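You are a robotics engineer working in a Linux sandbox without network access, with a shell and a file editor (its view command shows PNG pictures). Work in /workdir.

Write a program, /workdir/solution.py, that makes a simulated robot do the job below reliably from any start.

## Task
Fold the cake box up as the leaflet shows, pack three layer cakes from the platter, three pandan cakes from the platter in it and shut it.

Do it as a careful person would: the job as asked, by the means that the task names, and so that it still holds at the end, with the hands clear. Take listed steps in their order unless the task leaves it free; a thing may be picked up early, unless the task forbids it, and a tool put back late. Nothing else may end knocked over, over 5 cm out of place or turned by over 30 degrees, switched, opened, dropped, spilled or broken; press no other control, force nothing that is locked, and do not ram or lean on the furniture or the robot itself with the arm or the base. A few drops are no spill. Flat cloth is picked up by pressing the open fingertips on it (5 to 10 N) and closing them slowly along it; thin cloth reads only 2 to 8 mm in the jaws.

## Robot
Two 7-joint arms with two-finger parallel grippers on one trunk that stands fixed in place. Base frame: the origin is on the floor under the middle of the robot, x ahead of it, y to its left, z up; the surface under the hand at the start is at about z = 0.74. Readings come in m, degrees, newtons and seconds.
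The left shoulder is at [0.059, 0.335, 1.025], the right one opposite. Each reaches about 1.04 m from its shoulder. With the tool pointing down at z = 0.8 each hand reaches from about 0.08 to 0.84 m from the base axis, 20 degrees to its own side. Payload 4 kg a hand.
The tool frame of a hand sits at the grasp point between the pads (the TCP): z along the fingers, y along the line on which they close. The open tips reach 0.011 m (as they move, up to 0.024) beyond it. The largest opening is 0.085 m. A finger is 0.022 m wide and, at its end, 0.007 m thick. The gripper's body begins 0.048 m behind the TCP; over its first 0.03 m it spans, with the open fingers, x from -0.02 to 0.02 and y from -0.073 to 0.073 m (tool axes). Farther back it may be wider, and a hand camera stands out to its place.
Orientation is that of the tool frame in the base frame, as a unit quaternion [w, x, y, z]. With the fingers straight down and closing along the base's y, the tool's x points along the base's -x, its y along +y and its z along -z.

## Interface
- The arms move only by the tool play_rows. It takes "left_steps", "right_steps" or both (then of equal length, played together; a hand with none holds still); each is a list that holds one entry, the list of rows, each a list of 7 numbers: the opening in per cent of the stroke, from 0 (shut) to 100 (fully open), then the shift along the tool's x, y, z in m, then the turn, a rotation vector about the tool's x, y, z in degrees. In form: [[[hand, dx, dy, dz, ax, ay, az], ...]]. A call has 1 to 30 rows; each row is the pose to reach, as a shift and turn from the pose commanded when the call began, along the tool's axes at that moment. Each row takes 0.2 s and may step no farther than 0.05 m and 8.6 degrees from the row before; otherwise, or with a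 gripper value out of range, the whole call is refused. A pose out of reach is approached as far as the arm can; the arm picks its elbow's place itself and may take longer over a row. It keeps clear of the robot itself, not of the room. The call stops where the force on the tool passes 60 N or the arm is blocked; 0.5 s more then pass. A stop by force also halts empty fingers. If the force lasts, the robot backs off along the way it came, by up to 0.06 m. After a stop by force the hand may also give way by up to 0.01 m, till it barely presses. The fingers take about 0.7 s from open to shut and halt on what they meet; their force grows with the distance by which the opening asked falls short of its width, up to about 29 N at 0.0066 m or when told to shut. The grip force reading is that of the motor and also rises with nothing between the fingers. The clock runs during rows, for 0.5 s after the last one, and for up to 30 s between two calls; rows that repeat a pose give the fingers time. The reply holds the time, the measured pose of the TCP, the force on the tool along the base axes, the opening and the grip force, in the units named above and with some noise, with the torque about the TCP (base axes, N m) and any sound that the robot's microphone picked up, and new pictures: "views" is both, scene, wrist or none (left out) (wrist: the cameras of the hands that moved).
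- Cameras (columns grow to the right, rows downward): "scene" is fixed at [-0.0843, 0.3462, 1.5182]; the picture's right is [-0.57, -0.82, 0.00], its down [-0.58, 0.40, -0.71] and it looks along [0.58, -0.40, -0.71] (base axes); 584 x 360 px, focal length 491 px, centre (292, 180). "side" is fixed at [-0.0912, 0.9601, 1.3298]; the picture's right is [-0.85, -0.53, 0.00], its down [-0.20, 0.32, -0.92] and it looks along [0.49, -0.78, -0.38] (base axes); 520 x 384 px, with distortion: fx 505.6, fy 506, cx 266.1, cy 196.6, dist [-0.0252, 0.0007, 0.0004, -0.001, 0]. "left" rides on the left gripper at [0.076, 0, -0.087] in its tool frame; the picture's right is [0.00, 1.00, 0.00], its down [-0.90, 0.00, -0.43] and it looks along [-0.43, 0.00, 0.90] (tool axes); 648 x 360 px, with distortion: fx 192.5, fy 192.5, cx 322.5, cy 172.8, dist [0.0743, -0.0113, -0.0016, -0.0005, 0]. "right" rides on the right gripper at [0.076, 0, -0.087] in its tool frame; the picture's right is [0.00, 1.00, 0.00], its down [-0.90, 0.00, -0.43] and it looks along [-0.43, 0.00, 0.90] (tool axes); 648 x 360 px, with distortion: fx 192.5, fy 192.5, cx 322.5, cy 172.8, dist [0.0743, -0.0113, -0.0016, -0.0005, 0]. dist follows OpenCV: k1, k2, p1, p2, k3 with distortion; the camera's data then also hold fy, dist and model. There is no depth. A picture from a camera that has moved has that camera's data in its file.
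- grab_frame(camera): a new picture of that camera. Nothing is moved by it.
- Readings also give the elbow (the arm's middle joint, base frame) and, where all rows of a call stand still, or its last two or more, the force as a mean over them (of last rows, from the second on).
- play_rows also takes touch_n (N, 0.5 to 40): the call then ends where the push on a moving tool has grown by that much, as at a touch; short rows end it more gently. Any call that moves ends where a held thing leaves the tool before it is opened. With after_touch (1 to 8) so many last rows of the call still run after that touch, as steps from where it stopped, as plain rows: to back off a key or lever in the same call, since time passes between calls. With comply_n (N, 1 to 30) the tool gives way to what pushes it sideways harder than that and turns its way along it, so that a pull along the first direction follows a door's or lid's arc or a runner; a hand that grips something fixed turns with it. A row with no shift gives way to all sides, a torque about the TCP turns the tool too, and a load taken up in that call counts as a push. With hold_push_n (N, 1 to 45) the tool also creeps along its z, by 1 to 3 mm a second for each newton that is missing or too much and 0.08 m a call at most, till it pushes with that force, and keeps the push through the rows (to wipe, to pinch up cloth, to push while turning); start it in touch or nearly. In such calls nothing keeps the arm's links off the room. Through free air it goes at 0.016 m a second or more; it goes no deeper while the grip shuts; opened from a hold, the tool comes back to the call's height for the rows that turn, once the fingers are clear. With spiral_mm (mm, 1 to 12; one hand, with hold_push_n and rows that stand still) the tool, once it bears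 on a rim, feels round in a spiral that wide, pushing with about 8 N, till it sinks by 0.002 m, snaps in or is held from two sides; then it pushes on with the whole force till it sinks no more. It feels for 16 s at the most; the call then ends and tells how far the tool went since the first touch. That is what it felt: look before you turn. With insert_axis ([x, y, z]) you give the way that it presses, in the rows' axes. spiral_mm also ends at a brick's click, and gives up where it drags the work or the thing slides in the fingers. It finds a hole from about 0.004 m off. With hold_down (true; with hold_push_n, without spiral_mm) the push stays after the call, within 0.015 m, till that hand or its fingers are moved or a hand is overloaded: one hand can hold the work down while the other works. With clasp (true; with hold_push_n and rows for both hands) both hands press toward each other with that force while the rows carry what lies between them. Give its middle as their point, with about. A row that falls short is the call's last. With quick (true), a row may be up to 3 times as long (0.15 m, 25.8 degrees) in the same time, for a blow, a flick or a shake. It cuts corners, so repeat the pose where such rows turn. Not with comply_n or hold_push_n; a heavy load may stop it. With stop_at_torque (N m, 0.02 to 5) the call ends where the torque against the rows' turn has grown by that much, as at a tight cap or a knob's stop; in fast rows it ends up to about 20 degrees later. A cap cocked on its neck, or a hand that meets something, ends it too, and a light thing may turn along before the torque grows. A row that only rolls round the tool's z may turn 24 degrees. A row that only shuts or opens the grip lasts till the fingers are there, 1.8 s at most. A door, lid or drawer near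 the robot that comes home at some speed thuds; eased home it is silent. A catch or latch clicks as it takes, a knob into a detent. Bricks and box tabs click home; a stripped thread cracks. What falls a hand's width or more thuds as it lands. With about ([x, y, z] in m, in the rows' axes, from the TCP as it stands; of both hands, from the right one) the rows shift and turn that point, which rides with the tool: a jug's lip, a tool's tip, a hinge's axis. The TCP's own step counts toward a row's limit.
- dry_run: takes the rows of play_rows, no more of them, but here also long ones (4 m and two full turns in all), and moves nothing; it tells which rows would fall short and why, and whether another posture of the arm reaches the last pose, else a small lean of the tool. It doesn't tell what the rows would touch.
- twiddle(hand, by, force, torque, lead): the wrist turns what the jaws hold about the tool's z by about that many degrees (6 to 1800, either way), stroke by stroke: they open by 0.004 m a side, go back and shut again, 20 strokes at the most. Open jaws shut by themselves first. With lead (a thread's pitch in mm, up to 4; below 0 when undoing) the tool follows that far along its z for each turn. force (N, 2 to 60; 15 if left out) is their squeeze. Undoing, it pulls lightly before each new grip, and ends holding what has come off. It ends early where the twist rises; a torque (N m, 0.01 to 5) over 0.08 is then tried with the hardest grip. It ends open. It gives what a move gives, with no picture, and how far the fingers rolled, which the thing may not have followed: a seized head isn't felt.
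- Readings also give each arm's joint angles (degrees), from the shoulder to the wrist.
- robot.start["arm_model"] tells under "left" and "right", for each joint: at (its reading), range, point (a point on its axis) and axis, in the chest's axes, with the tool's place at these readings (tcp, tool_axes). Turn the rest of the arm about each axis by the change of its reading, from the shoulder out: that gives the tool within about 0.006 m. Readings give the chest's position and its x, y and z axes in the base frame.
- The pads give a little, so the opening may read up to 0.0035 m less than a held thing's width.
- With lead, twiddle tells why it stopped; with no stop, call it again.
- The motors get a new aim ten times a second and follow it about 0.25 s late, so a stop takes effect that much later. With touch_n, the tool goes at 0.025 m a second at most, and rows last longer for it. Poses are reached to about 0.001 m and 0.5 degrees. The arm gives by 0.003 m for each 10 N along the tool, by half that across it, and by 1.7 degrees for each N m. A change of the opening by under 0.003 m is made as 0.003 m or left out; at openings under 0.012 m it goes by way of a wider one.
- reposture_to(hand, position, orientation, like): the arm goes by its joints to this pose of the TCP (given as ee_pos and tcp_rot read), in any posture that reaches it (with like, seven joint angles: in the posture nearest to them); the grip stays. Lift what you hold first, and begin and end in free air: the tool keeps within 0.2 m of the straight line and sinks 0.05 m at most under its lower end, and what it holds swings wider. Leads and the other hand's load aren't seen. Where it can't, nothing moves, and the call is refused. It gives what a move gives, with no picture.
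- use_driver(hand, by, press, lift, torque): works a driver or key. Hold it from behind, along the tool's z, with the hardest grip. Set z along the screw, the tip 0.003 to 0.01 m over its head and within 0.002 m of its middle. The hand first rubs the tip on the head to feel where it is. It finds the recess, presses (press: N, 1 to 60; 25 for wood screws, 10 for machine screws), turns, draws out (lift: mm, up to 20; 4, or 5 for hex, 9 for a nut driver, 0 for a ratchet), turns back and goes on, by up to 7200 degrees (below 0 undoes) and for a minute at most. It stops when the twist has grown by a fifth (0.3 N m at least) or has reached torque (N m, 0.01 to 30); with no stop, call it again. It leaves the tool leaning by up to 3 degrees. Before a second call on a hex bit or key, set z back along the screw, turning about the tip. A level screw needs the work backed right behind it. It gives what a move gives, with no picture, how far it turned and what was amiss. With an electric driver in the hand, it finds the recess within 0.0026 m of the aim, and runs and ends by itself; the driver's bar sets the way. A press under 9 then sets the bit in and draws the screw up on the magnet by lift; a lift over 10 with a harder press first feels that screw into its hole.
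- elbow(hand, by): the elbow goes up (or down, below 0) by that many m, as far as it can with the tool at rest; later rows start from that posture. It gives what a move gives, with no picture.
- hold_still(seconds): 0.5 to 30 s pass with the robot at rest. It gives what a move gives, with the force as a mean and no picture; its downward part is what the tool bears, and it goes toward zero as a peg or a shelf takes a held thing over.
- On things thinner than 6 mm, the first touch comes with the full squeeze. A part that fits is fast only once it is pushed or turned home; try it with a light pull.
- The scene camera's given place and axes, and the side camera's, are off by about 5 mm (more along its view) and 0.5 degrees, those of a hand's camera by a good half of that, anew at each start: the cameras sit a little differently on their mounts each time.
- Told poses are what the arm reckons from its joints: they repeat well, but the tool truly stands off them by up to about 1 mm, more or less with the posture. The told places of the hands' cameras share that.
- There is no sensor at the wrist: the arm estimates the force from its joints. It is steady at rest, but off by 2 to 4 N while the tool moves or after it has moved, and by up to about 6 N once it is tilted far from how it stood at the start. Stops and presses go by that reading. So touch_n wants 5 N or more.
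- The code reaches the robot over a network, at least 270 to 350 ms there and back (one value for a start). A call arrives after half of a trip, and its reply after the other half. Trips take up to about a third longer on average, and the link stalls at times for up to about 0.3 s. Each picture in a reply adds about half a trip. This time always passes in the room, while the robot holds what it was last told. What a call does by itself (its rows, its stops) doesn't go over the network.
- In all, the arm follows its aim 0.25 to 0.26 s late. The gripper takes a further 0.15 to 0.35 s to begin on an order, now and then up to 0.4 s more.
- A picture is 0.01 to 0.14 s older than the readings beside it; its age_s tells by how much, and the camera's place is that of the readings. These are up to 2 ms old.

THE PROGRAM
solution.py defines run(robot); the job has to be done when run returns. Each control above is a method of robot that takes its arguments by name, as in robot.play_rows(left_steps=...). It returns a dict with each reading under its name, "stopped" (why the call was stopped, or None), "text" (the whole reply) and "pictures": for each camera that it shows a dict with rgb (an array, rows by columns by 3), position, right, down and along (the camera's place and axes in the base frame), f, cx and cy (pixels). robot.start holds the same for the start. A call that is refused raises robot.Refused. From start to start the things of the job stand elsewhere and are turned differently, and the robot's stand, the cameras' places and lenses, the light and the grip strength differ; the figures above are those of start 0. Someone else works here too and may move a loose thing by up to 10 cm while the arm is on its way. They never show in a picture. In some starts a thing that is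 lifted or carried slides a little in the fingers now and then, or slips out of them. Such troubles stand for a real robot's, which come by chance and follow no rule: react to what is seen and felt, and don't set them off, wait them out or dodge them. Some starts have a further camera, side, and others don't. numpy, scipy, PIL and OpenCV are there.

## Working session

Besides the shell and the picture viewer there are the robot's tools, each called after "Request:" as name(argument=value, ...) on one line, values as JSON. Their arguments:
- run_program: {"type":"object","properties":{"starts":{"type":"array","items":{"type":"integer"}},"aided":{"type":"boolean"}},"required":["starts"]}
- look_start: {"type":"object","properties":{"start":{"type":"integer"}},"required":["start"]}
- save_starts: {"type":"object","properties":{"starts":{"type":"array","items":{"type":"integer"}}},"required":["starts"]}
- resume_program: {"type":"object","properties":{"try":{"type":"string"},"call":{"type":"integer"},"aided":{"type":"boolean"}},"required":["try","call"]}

Start 0 reads:
clock: 0.0
left_ee_pos: [0.4849, 0.2438, 1.0473]
left_tcp_rot: [-0.001, -0.001, 1.0, 0.001]
left_wrist_force: [0.0, 0.0, 0.0]
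left_ft_torque: [0.0, 0.0, 0.0]
left_width: 0.0853
left_gripper_force: 0.0
left_joint angles: [-5.8, 19.5, -24.3, 84.4, 8.1, 77.9, 161.0]
left_elbow: [0.1969, 0.3499, 1.4221]
right_ee_pos: [0.4379, -0.1402, 1.0779]
right_tcp_rot: [0.001, -0.001, 1.0, 0.0]
right_wrist_force: [0.0, 0.0, 0.0]
right_ft_torque: [0.0, 0.0, 0.0]
right_width: 0.0853
right_gripper_force: 0.1
right_joint angles: [-1.3, 19.5, -39.9, 81.6, 12.5, 83.2, 141.7]
right_elbow: [0.1969, -0.3401, 1.4229]
chest position: [0.0001, 0.0, 1.025]
chest axes: [[1.0, 0.0004, 0.0], [-0.0004, 1.0, 0.0], [0.0, 0.0, 1.0]]
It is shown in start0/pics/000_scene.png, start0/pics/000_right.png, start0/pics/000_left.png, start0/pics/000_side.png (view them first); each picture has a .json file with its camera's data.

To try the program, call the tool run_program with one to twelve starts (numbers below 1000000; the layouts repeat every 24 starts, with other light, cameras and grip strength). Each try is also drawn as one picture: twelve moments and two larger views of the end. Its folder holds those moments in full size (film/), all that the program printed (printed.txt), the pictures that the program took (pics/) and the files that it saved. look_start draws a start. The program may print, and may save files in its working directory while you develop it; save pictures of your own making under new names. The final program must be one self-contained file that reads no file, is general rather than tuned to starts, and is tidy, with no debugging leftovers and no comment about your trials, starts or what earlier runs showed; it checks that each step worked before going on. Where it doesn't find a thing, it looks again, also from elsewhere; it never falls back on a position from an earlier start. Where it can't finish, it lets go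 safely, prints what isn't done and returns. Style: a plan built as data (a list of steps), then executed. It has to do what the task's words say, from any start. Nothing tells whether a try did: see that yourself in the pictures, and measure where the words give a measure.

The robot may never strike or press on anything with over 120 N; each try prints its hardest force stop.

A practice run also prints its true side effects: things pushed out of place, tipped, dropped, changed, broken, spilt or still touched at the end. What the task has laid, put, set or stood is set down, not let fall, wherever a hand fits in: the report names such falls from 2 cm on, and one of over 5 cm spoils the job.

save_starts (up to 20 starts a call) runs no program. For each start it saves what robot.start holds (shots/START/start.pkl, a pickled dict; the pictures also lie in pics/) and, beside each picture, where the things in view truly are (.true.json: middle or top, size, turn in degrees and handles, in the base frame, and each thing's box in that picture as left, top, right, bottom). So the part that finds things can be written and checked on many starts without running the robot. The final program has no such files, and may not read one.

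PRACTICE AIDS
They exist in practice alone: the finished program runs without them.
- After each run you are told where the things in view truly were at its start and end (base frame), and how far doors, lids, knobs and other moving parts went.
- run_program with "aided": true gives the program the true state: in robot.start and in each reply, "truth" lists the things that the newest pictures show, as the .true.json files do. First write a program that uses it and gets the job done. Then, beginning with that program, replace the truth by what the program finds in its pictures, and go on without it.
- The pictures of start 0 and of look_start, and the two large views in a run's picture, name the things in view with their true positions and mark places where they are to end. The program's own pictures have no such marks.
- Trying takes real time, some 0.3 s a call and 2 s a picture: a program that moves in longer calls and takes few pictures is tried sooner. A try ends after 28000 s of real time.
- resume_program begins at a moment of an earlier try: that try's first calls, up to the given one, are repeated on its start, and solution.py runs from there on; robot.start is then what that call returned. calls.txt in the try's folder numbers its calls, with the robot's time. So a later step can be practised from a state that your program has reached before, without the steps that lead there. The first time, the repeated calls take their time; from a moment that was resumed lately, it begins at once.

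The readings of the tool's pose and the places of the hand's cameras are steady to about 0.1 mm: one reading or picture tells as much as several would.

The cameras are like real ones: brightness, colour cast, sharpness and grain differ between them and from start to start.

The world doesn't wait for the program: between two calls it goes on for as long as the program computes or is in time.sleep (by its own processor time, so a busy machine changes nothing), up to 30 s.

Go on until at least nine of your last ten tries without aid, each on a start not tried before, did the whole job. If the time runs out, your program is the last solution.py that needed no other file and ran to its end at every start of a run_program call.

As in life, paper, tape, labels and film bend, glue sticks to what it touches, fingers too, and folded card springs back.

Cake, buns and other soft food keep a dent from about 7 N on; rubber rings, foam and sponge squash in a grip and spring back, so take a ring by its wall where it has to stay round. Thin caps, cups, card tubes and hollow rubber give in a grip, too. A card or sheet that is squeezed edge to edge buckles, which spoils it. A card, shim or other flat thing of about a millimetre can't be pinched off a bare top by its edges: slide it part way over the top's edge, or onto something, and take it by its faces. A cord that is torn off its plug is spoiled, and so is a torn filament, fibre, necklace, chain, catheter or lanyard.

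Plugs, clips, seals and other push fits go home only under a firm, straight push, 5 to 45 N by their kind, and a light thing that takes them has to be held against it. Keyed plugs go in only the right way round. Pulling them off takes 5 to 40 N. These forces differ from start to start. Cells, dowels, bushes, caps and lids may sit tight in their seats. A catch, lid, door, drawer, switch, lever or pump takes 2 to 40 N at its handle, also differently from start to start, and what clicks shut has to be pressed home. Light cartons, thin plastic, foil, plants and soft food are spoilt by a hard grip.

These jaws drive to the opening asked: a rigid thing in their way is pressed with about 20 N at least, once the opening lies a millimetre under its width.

```bash
cd /workdir; ls -laR . | head -50; nproc; free -g; python3 -c "import numpy, scipy, cv2, PIL; print(numpy.__version__, scipy.__version__, cv2.__version__)"; cat start0/pics/*.json
```

```text
.:
total 16
drwxr-xr-x  4 agent agent 4096 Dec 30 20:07 .
drwxr-xr-x 22 root  root  4096 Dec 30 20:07 ..
drwxr-xr-x  2 agent agent 4096 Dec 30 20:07 pics
drwxr-xr-x  3 agent agent 4096 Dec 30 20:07 start0

./pics:
total 8
drwxr-xr-x 2 agent agent 4096 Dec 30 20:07 .
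drwxr-xr-x 4 agent agent 4096 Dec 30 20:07 ..

./start0:
total 12
drwxr-xr-x 3 agent agent 4096 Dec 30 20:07 .
drwxr-xr-x 4 agent agent 4096 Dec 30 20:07 ..
drwxr-xr-x 2 agent agent 4096 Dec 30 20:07 pics

./start0/pics:
total 1292
drwxr-xr-x 2 agent agent   4096 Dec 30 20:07 .
drwxr-xr-x 3 agent agent   4096 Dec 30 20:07 ..
-rw-r--r-- 1 agent agent    272 Jan  1  1970 000_left.json
-rw-r--r-- 1 agent agent 359987 Jan  1  1970 000_left.png
-rw-r--r-- 1 agent agent    277 Jan  1  1970 000_right.json
-rw-r--r-- 1 agent agent 298241 Jan  1  1970 000_right.png
-rw-r--r-- 1 agent agent    200 Jan  1  1970 000_scene.json
-rw-r--r-- 1 agent agent 345223 Jan  1  1970 000_scene.png
-rw-r--r-- 1 agent agent    278 Jan  1  1970 000_side.json
-rw-r--r-- 1 agent agent 290150 Jan  1  1970 000_side.png
2
               total        used        free      shared  buff/cache   available
Mem:               3           0           3           0           0           3
Swap:              0           0           0
2.3.5 1.16.1 4.12.0
{"position": [0.4102, 0.244, 1.1337], "right": [-0.0003, 1.0, 0.0001], "down": [0.903, 0.0003, 0.4297], "along": [0.4297, 0.0002, -0.903], "f": 192.5, "cx": 322.5, "cy": 172.8, "fy": 192.5, "dist": [0.0743, -0.0113, -0.0016, -0.0005, 0], "model": "radial", "age_s": 0.038}{"position": [0.3612, -0.1395, 1.1644], "right": [-0.0017, 1.0, -0.0001], "down": [0.9017, 0.0015, 0.4325], "along": [0.4325, 0.0006, -0.9017], "f": 192.5, "cx": 322.5, "cy": 172.8, "fy": 192.5, "dist": [0.0743, -0.0113, -0.0016, -0.0005, 0], "model": "radial", "age_s": 0.028}{"position": [-0.0843, 0.3462, 1.5182], "right": [-0.5698, -0.8218, 0.0], "down": [-0.5808, 0.4028, -0.7074], "along": [0.5813, -0.4031, -0.7068], "f": 491.0, "cx": 292.0, "cy": 180.0, "age_s": 0.065}{"position": [-0.0912, 0.9601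, 1.3298], "right": [-0.8485, -0.5292, 0.0], "down": [-0.2025, 0.3248, -0.9239], "along": [0.4889, -0.7839, -0.3828], "f": 505.6, "cx": 266.1, "cy": 196.6, "fy": 506.0, "dist": [-0.0252, 0.0007, 0.0004, -0.001, 0], "model": "radial", "age_s": 0.086}
```

View /workdir/start0/pics/000_scene.png

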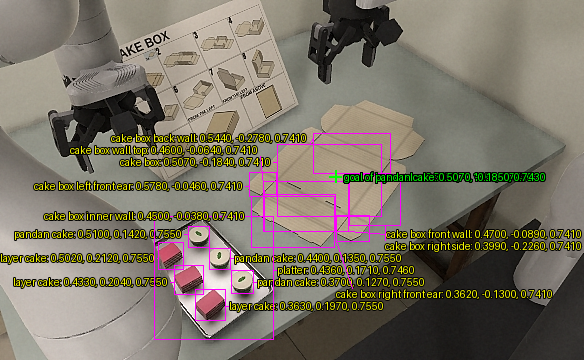

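View /workdir/start0/pics/000_side.png

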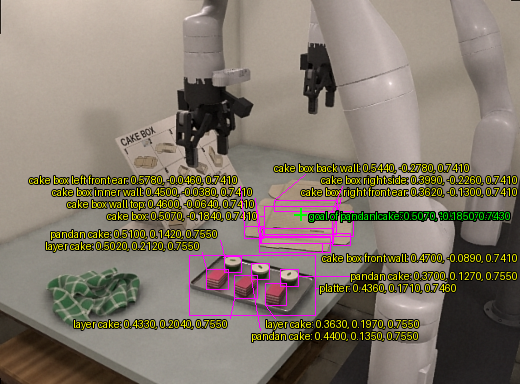

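View /workdir/start0/pics/000_left.png

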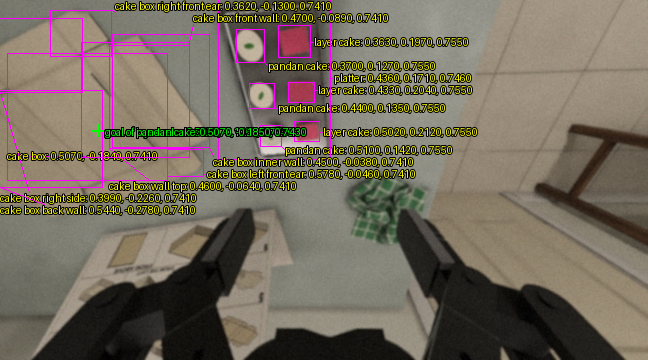

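View /workdir/start0/pics/000_right.png

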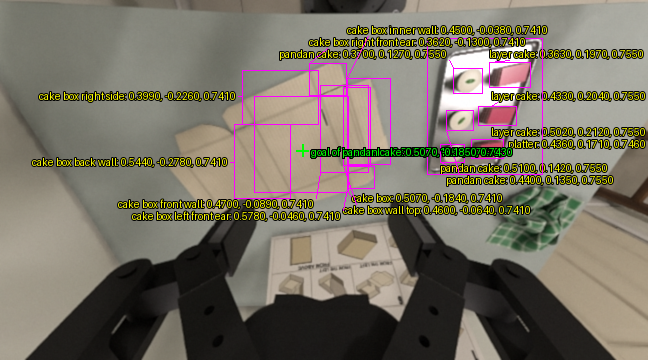

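Request:
save_starts(starts=[0,1,2,3,4,5,6,7,8,9,10,11])

```text
shots/0: start.pkl, pics/000_scene.true.json, pics/000_right.true.json, pics/000_left.true.json, pics/000_side.true.json
shots/1: start.pkl, pics/000_scene.true.json, pics/000_right.true.json, pics/000_left.true.json, pics/000_side.true.json
shots/2: start.pkl, pics/000_scene.true.json, pics/000_right.true.json, pics/000_left.true.json, pics/000_side.true.json
shots/3: start.pkl, pics/000_scene.true.json, pics/000_right.true.json, pics/000_left.true.json, pics/000_side.true.json
shots/4: start.pkl, pics/000_scene.true.json, pics/000_right.true.json, pics/000_left.true.json, pics/000_side.true.json
shots/5: start.pkl, pics/000_scene.true.json, pics/000_right.true.json, pics/000_left.true.json, pics/000_side.true.json
shots/6: start.pkl, pics/000_scene.true.json, pics/000_right.true.json, pics/000_left.true.json, pics/000_side.true.json
shots/7: start.pkl, pics/000_scene.true.json, pics/000_right.true.json, pics/000_left.true.json, pics/000_side.true.json
shots/8: start.pkl, pics/000_scene.true.json, pics/000_right.true.json, pics/000_left.true.json, pics/000_side.true.json
shots/9: start.pkl, pics/000_scene.true.json, pics/000_right.true.json, pics/000_left.true.json, pics/000_side.true.json
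shots/10: start.pkl, pics/000_scene.true.json, pics/000_right.true.json, pics/000_left.true.json, pics/000_side.true.json
shots/11: start.pkl, pics/000_scene.true.json, pics/000_right.true.json, pics/000_left.true.json, pics/000_side.true.json
```

```bash
cd /workdir; ls -R shots/0; python3 -c "
import json
d=json.load(open('shots/0/pics/000_scene.true.json'))
print(json.dumps(d,indent=0)[:200])
for t in (d if isinstance(d,list) else d.get('things',d)): print(t)
"
python3 -c "
import pickle
d=pickle.load(open('shots/0/start.pkl','rb'))
for k,v in d.items():
    if k=='pictures':
        for c,p in v.items(): print(c,{a:(b if a!='rgb' else b.shape) for a,b in p.items()})
    else: print(k,v)
"
```

```text
shots/0:
pics
start.pkl

shots/0/pics:
000_left.json
000_left.png
000_left.true.json
000_right.json
000_right.png
000_right.true.json
000_scene.json
000_scene.png
000_scene.true.json
000_side.json
000_side.png
000_side.true.json
{
"time_s": 0.0,
"things": [
{
"name": "cake box",
"centre": [
0.507,
-0.184,
0.741
],
"size": [
0.183,
0.153,
0.003
],
"yaw": -159.0,
"tilt": 0,
"foot_top_z": [
0.74,
0.743
],
"box": [
277,
144,
381,
{'name': 'cake box', 'centre': [0.507, -0.184, 0.741], 'size': [0.183, 0.153, 0.003], 'yaw': -159.0, 'tilt': 0, 'foot_top_z': [0.74, 0.743], 'box': [277, 144, 381, 216]}
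{'name': 'layer cake', 'centre': [0.502, 0.212, 0.755], 'size': [0.042, 0.03, 0.022], 'yaw': -82.0, 'tilt': 0, 'foot_top_z': [0.744, 0.766], 'box': [158, 242, 183, 269]}
{'name': 'cake box inside', 'top': [0.507, -0.185, 0.743], 'size': [0.156, 0.116], 'yaw': -159.0}
{'name': 'layer cake', 'centre': [0.363, 0.197, 0.755], 'size': [0.042, 0.03, 0.022], 'yaw': -80.0, 'tilt': 0, 'foot_top_z': [0.744, 0.766], 'box': [195, 289, 225, 320]}
{'name': 'layer cake', 'centre': [0.433, 0.204, 0.755], 'size': [0.042, 0.03, 0.022], 'yaw': -89.0, 'tilt': 0, 'foot_top_z': [0.744, 0.766], 'box': [174, 265, 203, 294]}
{'name': 'pandan cake', 'centre': [0.37, 0.127, 0.755], 'size': [0.04, 0.039, 0.021], 'yaw': -84.0, 'tilt': 0, 'foot_top_z': [0.744, 0.765], 'box': [231, 270, 253, 293]}
{'name': 'pandan cake', 'centre': [0.51, 0.142, 0.755], 'size': [0.04, 0.039, 0.021], 'yaw': 16.0, 'tilt': 0, 'foot_top_z': [0.744, 0.765], 'box': [188, 226, 209, 247]}
{'name': 'pandan cake', 'centre': [0.44, 0.135, 0.755], 'size': [0.04, 0.039, 0.021], 'yaw': -34.0, 'tilt': 0, 'foot_top_z': [0.744, 0.765], 'box': [209, 248, 230, 269]}
{'name': 'platter', 'centre': [0.436, 0.171, 0.746], 'size': [0.15, 0.24, 0.012], 'yaw': -84.0, 'tilt': 0, 'foot_top_z': [0.74, 0.752], 'box': [154, 216, 273, 339]}
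{'name': 'cake box front wall', 'centre': [0.47, -0.089, 0.741], 'moves': 'turns', 'axis': [0.93, 0.36, 0.0], 'pivot': [0.479, -0.112, 0.741], 'now': -0.0, 'shut_open': [90.0, 0.0], 'box': [263, 181, 348, 231]}
{'name': 'cake box right front ear', 'centre': [0.362, -0.13, 0.741], 'handles': [[0.357, -0.108, 0.741]], 'moves': 'turns', 'axis': [0.93, 0.36, 0.0], 'pivot': [0.372, -0.158, 0.741], 'now': -0.0, 'shut_open': [90.0, 0.0], 'box': [336, 215, 369, 241]}
{'name': 'cake box wall top', 'centre': [0.46, -0.064, 0.741], 'moves': 'turns', 'axis': [0.93, 0.36, 0.0], 'pivot': [0.461, -0.067, 0.741], 'now': -0.0, 'shut_open': [90.0, 0.0], 'box': [264, 194, 335, 231]}
{'name': 'cake box right side', 'centre': [0.399, -0.226, 0.741], 'moves': 'turns', 'axis': [-0.36, 0.93, 0.0], 'pivot': [0.422, -0.217, 0.741], 'now': 0.0, 'shut_open': [90.0, 0.0], 'box': [349, 174, 400, 225]}
{'name': 'cake box inner wall', 'centre': [0.45, -0.038, 0.741], 'handles': [[0.444, -0.023, 0.741]], 'moves': 'turns', 'axis': [0.93, 0.36, 0.0], 'pivot': [0.459, -0.06, 0.741], 'now': 0.0, 'shut_open': [90.0, 0.0], 'box': [251, 196, 334, 247]}
{'name': 'cake box left front ear', 'centre': [0.578, -0.046, 0.741], 'handles': [[0.56, -0.029, 0.741]], 'moves': 'turns', 'axis': [0.93, 0.36, 0.0], 'pivot': [0.589, -0.073, 0.741], 'now': -0.0, 'shut_open': [90.0, 0.0], 'box': [249, 172, 276, 196]}
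{'name': 'cake box back wall', 'centre': [0.544, -0.278, 0.741], 'moves': 'turns', 'axis': [-0.93, -0.36, 0.0], 'pivot': [0.535, -0.255, 0.741], 'now': -0.0, 'shut_open': [90.0, 0.0], 'box': [313, 133, 390, 173]}
stopped None
text clock: 0.0
left_ee_pos: [0.4849, 0.2438, 1.0473]
left_tcp_rot: [-0.001, -0.001, 1.0, 0.001]
left_wrist_force: [0.0, 0.0, 0.0]
left_ft_torque: [0.0, 0.0, 0.0]
left_width: 0.0853
left_gripper_force: 0.0
left_joint angles: [-5.8, 19.5, -24.3, 84.4, 8.1, 77.9, 161.0]
left_elbow: [0.1969, 0.3499, 1.4221]
right_ee_pos: [0.4379, -0.1402, 1.0779]
right_tcp_rot: [0.001, -0.001, 1.0, 0.0]
right_wrist_force: [0.0, 0.0, 0.0]
right_ft_torque: [0.0, 0.0, 0.0]
right_width: 0.0853
right_gripper_force: 0.1
right_joint angles: [-1.3, 19.5, -39.9, 81.6, 12.5, 83.2, 141.7]
right_elbow: [0.1969, -0.3401, 1.4229]
chest position: [0.0001, 0.0, 1.025]
chest axes: [[1.0, 0.0004, 0.0], [-0.0004, 1.0, 0.0], [0.0, 0.0, 1.0]]
clock 0.0
left_ee_pos [0.4849, 0.2438, 1.0473]
left_tcp_rot [-0.001, -0.001, 1.0, 0.001]
left_wrist_force [0.0, 0.0, 0.0]
left_ft_torque [0.0, 0.0, 0.0]
left_width 0.0853
left_gripper_force 0.0
left_joint angles [-5.8, 19.5, -24.3, 84.4, 8.1, 77.9, 161.0]
left_elbow [0.1969, 0.3499, 1.4221]
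right_ee_pos [0.4379, -0.1402, 1.0779]
right_tcp_rot [0.001, -0.001, 1.0, 0.0]
right_wrist_force [0.0, 0.0, 0.0]
right_ft_torque [0.0, 0.0, 0.0]
right_width 0.0853
right_gripper_force 0.1
right_joint angles [-1.3, 19.5, -39.9, 81.6, 12.5, 83.2, 141.7]
right_elbow [0.1969, -0.3401, 1.4229]
chest position [0.0001, 0.0, 1.025]
chest axes [[1.0, 0.0004, 0.0], [-0.0004, 1.0, 0.0], [0.0, 0.0, 1.0]]
scene {'position': array([-0.0843,  0.3462,  1.5182]), 'right': array([-0.5698, -0.8218,  0.    ]), 'down': array([-0.5808,  0.4028, -0.7074]), 'along': array([ 0.5813, -0.4031, -0.7068]), 'f': 491.0, 'cx': 292.0, 'cy': 180.0, 'age_s': 0.065, 'rgb': (360, 584, 3)}
right {'position': array([ 0.3612, -0.1395,  1.1644]), 'right': array([-1.7e-03,  1.0e+00, -1.0e-04]), 'down': array([0.9017, 0.0015, 0.4325]), 'along': array([ 4.325e-01,  6.000e-04, -9.017e-01]), 'f': 192.5, 'cx': 322.5, 'cy': 172.8, 'fy': 192.5, 'dist': array([ 0.0743, -0.0113, -0.0016, -0.0005,  0.    ]), 'model': 'radial', 'age_s': 0.028, 'rgb': (360, 648, 3)}
left {'position': array([0.4102, 0.244 , 1.1337]), 'right': array([-3.e-04,  1.e+00,  1.e-04]), 'down': array([9.030e-01, 3.000e-04, 4.297e-01]), 'along': array([ 4.297e-01,  2.000e-04, -9.030e-01]), 'f': 192.5, 'cx': 322.5, 'cy': 172.8, 'fy': 192.5, 'dist': array([ 0.0743, -0.0113, -0.0016, -0.0005,  0.    ]), 'model': 'radial', 'age_s': 0.038, 'rgb': (360, 648, 3)}
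side {'position': array([-0.0912,  0.9601,  1.3298]), 'right': array([-0.8485, -0.5292,  0.    ]), 'down': array([-0.2025,  0.3248, -0.9239]), 'along': array([ 0.4889, -0.7839, -0.3828]), 'f': 505.6, 'cx': 266.1, 'cy': 196.6, 'fy': 506.0, 'dist': array([-0.0252,  0.0007,  0.0004, -0.001 ,  0.    ]), 'model': 'radial', 'age_s': 0.086, 'rgb': (384, 520, 3)}
arm_model {'left': {'at': [-5.81, 19.54, -24.33, 84.35, 8.13, 77.94, 160.97], 'range': [[-175.0, 175.0], [-126.0, 126.0], [-175.0, 175.0], [2.0, 145.0], [-175.0, 175.0], [-117.0, 117.0], [-175.0, 175.0]], 'point': [[0.06, 0.33, -0.1284], [0.0595, 0.3353, 0.0], [0.1288, 0.3488, 0.1983], [0.197, 0.3499, 0.3974], [0.3878, 0.2776, 0.3544], [0.4856, 0.2437, 0.3321], [0.4853, 0.2437, 0.1646]], 'axis': [[0.0, 0.0, -1.0], [-0.1012, 0.9949, 0.0], [0.3328, 0.0339, 0.9424], [0.2941, 0.9458, -0.1378], [0.9244, -0.3181, -0.2106], [0.3255, 0.9455, 0.0004], [-0.0014, 0.001, -1.0]], 'slides': [False, False, False, False, False, False, False], 'tcp': [0.4851, 0.2438, 0.0226], 'tool_axes': [[-1.0, -0.0006, 0.0014], [-0.0006, 1.0, 0.001], [-0.0014, 0.001, -1.0]]}, 'right': {'at': [-1.26, 19.53, -39.86, 81.61, 12.49, 83.22, 141.71], 'range': [[-175.0, 175.0], [-126.0, 126.0], [-175.0, 175.0], [2.0, 145.0], [-175.0, 175.0], [-117.0, 117.0], [-175.0, 175.0]], 'point': [[0.06, -0.33, -0.1284], [0.0599, -0.3354, 0.0], [0.1301, -0.3433, 0.1983], [0.1966, -0.3399, 0.3979], [0.3551, -0.2063, 0.375], [0.4374, -0.1408, 0.3627], [0.4376, -0.1405, 0.1953]], 'axis': [[0.0, 0.0, 1.0], [0.022, 0.9998, 0.0], [-0.3342, 0.0074, -0.9425], [-0.587, 0.7807, 0.2143], [-0.7783, -0.6171, 0.1163], [-0.6213, 0.7836, -0.0005], [-0.0017, -0.0006, 1.0]], 'slides': [False, False, False, False, False, False, False], 'tcp': [0.4378, -0.1404, 0.0532], 'tool_axes': [[-1.0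, -0.0021, -0.0017], [-0.0021, 1.0, 0.0006], [0.0017, 0.0006, -1.0]]}}
```

Request:
save_starts(starts=[12,13,14,15,16,17,18,19,20,21,22,23])

```text
shots/12: start.pkl, pics/000_scene.true.json, pics/000_right.true.json, pics/000_left.true.json, pics/000_side.true.json
shots/13: start.pkl, pics/000_scene.true.json, pics/000_right.true.json, pics/000_left.true.json, pics/000_side.true.json
shots/14: start.pkl, pics/000_scene.true.json, pics/000_right.true.json, pics/000_left.true.json, pics/000_side.true.json
shots/15: start.pkl, pics/000_scene.true.json, pics/000_right.true.json, pics/000_left.true.json, pics/000_side.true.json
shots/16: start.pkl, pics/000_scene.true.json, pics/000_right.true.json, pics/000_left.true.json, pics/000_side.true.json
shots/17: start.pkl, pics/000_scene.true.json, pics/000_right.true.json, pics/000_left.true.json, pics/000_side.true.json
shots/18: start.pkl, pics/000_scene.true.json, pics/000_right.true.json, pics/000_left.true.json, pics/000_side.true.json
shots/19: start.pkl, pics/000_scene.true.json, pics/000_right.true.json, pics/000_left.true.json, pics/000_side.true.json
shots/20: start.pkl, pics/000_scene.true.json, pics/000_right.true.json, pics/000_left.true.json, pics/000_side.true.json
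shots/21: start.pkl, pics/000_scene.true.json, pics/000_right.true.json, pics/000_left.true.json, pics/000_side.true.json
shots/22: start.pkl, pics/000_scene.true.json, pics/000_right.true.json, pics/000_left.true.json, pics/000_side.true.json
shots/23: start.pkl, pics/000_scene.true.json, pics/000_right.true.json, pics/000_left.true.json, pics/000_side.true.json
```

```bash
cd /workdir; mkdir -p v; python3 -c "
import pickle, numpy as np, cv2
ims=[]
for s in range(24):
    d=pickle.load(open(f'shots/{s}/start.pkl','rb'))
    im=d['scene']['rgb'][:,:,::-1].copy()
    print(s, im.shape, 'side' in d, np.round(d['scene']['position'],2), d['left_ee_pos'], d['right_ee_pos'], d['chest position'])
    im=cv2.resize(im,(584,360))
    cv2.putText(im,str(s),(5,25),0,1,(0,0,255),2)
    ims.append(im)
for k in range(2):
    cv2.imwrite(f'v/m{k}.png',np.vstack([np.hstack(ims[k*12+i*3:k*12+i*3+3]) for i in range(4)]))
d=pickle.load(open(f'shots/0/start.pkl','rb'))
cv2.imwrite('v/a.png',cv2.resize(d['scene']['rgb'][:,:,::-1],None,fx=3,fy=3,interpolation=cv2.INTER_CUBIC))
"
```

```text
Traceback (most recent call last):
  File "<string>", line 6, in <module>
    im=d['scene']['rgb'][:,:,::-1].copy()
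       ~^^^^^^^^^
KeyError: 'scene'
```

View /workdir/v/a.png

```text
The path /workdir/v/a.png does not exist. Please provide a valid path.
```

View /workdir/v/m0.png

```text
The path /workdir/v/m0.png does not exist. Please provide a valid path.
```

View /workdir/v/m1.png

```text
The path /workdir/v/m1.png does not exist. Please provide a valid path.
```

```bash
cd /workdir; mkdir -p v; python3 -c "
import pickle, numpy as np, cv2
ims=[]
for s in range(24):
    d=pickle.load(open(f'shots/{s}/start.pkl','rb'))
    p=d['pictures']
    im=p['scene']['rgb'][:,:,::-1].copy()
    print(s, im.shape, 'side' in p, np.round(p['scene']['position'],2), d['left_ee_pos'], d['right_ee_pos'], d['chest position'], p['left']['rgb'].shape, p['left']['f'])
    im=cv2.resize(im,(584,360))
    cv2.putText(im,str(s),(5,25),0,1,(0,0,255),2)
    ims.append(im)
for k in range(2):
    cv2.imwrite(f'v/m{k}.png',np.vstack([np.hstack(ims[k*12+i*3:k*12+i*3+3]) for i in range(4)]))
d=pickle.load(open(f'shots/0/start.pkl','rb'))
cv2.imwrite('v/a.png',cv2.resize(d['pictures']['scene']['rgb'][:,:,::-1],None,fx=3,fy=3,interpolation=cv2.INTER_CUBIC))
"
```

```text
0 (360, 584, 3) True [-0.08  0.35  1.52] [0.4849, 0.2438, 1.0473] [0.4379, -0.1402, 1.0779] [0.0001, 0.0, 1.025] (360, 648, 3) 192.5
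1 (360, 584, 3) True [0.1  0.22 1.53] [0.5183, 0.1626, 1.0316] [0.5374, -0.323, 0.9999] [-0.0, 0.0002, 1.0246] (360, 648, 3) 192.5
2 (360, 584, 3) True [-0.06  0.66  1.76] [0.4754, 0.2635, 1.0209] [0.4457, -0.1134, 1.056] [0.0, -0.0, 1.0247] (360, 648, 3) 192.5
3 (360, 584, 3) True [0.32 0.65 1.58] [0.572, 0.3884, 0.9955] [0.3754, -0.0204, 1.0122] [0.0001, -0.0001, 1.0249] (360, 648, 3) 192.5
4 (360, 584, 3) True [-0.14  0.28  1.44] [0.4902, 0.2346, 1.0525] [0.5337, -0.1005, 0.9947] [-0.0, -0.0001, 1.0248] (360, 648, 3) 192.5
5 (360, 584, 3) True [0.08 0.73 1.42] [0.4839, 0.4242, 1.0604] [0.457, -0.0524, 0.9919] [-0.0001, 0.0001, 1.0246] (360, 648, 3) 192.5
6 (360, 584, 3) True [ 0.41 -0.57  1.6 ] [0.5183, 0.5152, 1.009] [0.3757, -0.0223, 1.0026] [-0.0001, 0.0001, 1.0248] (360, 648, 3) 192.5
7 (360, 584, 3) True [0.18 0.34 1.66] [0.4711, 0.2707, 1.0646] [0.4391, -0.1372, 1.0724] [0.0, -0.0, 1.0247] (360, 648, 3) 192.5
8 (360, 584, 3) True [0.93 0.78 1.63] [0.4906, 0.3388, 1.044] [0.5211, -0.1537, 0.9995] [-0.0001, 0.0001, 1.0247] (360, 648, 3) 192.5
9 (360, 584, 3) True [ 0.12 -0.67  1.57] [0.5048, 0.201, 0.9949] [0.4393, -0.1349, 1.0654] [0.0002, -0.0001, 1.0248] (360, 648, 3) 192.5
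10 (360, 584, 3) True [-0.11  0.26  1.47] [0.4194, 0.1888, 1.0673] [0.528, -0.1282, 0.9855] [-0.0001, 0.0001, 1.0248] (360, 648, 3) 192.5
11 (360, 584, 3) True [0.15 0.22 1.67] [0.4998, 0.214, 1.0147] [0.4749, -0.2642, 1.0066] [-0.0001, 0.0, 1.0248] (360, 648, 3) 192.5
12 (360, 584, 3) True [-0.05  0.36  1.39] [0.4861, 0.2432, 1.0742] [0.5049, -0.2016, 1.0538] [-0.0, -0.0001, 1.0247] (360, 648, 3) 192.5
13 (360, 584, 3) True [0.12 0.74 1.35] [0.4895, 0.4164, 1.0429] [0.4519, -0.0835, 1.049] [-0.0001, 0.0001, 1.0249] (360, 648, 3) 192.5
14 (360, 584, 3) True [0.82 0.5  1.42] [0.5039, 0.203, 1.0506] [0.4777, -0.2594, 1.0493] [-0.0001, 0.0001, 1.0249] (360, 648, 3) 192.5
15 (360, 584, 3) True [0.78 0.53 1.43] [0.4798, 0.2561, 1.0062] [0.5339, -0.1, 0.9799] [0.0, 0.0001, 1.0248] (360, 648, 3) 192.5
16 (360, 584, 3) True [0.16 0.8  1.47] [0.5504, 0.5138, 1.0086] [0.4565, -0.0528, 1.0038] [0.0, 0.0001, 1.0249] (360, 648, 3) 192.5
17 (360, 584, 3) True [0.06 0.11 1.64] [0.5307, 0.1162, 0.9933] [0.4707, -0.2719, 1.0154] [0.0001, 0.0, 1.0249] (360, 648, 3) 192.5
18 (360, 584, 3) True [0.36 0.67 1.37] [0.4241, 0.1796, 1.0771] [0.4981, -0.2173, 1.0382] [-0.0001, -0.0, 1.0246] (360, 648, 3) 192.5
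19 (360, 584, 3) True [0.84 0.82 1.73] [0.4654, 0.2806, 1.02] [0.5354, -0.09, 0.9861] [-0.0001, 0.0, 1.0249] (360, 648, 3) 192.5
20 (360, 584, 3) True [0.85 0.56 1.48] [0.4948, 0.4437, 1.0386] [0.377, -0.0027, 1.053] [0.0002, -0.0002, 1.0247] (360, 648, 3) 192.5
21 (360, 584, 3) True [-0.06  0.15  1.38] [0.5359, 0.089, 0.9795] [0.549, -0.303, 0.9932] [-0.0001, 0.0, 1.0248] (360, 648, 3) 192.5
22 (360, 584, 3) True [0.18 0.62 1.45] [0.4513, 0.303, 1.0324] [0.4575, -0.0533, 0.9827] [-0.0001, 0.0, 1.0247] (360, 648, 3) 192.5
23 (360, 584, 3) True [-0.02  0.31  1.33] [0.4264, 0.1721, 1.0779] [0.4961, -0.2226, 0.9918] [-0.0002, 0.0001, 1.0248] (360, 648, 3) 192.5
```

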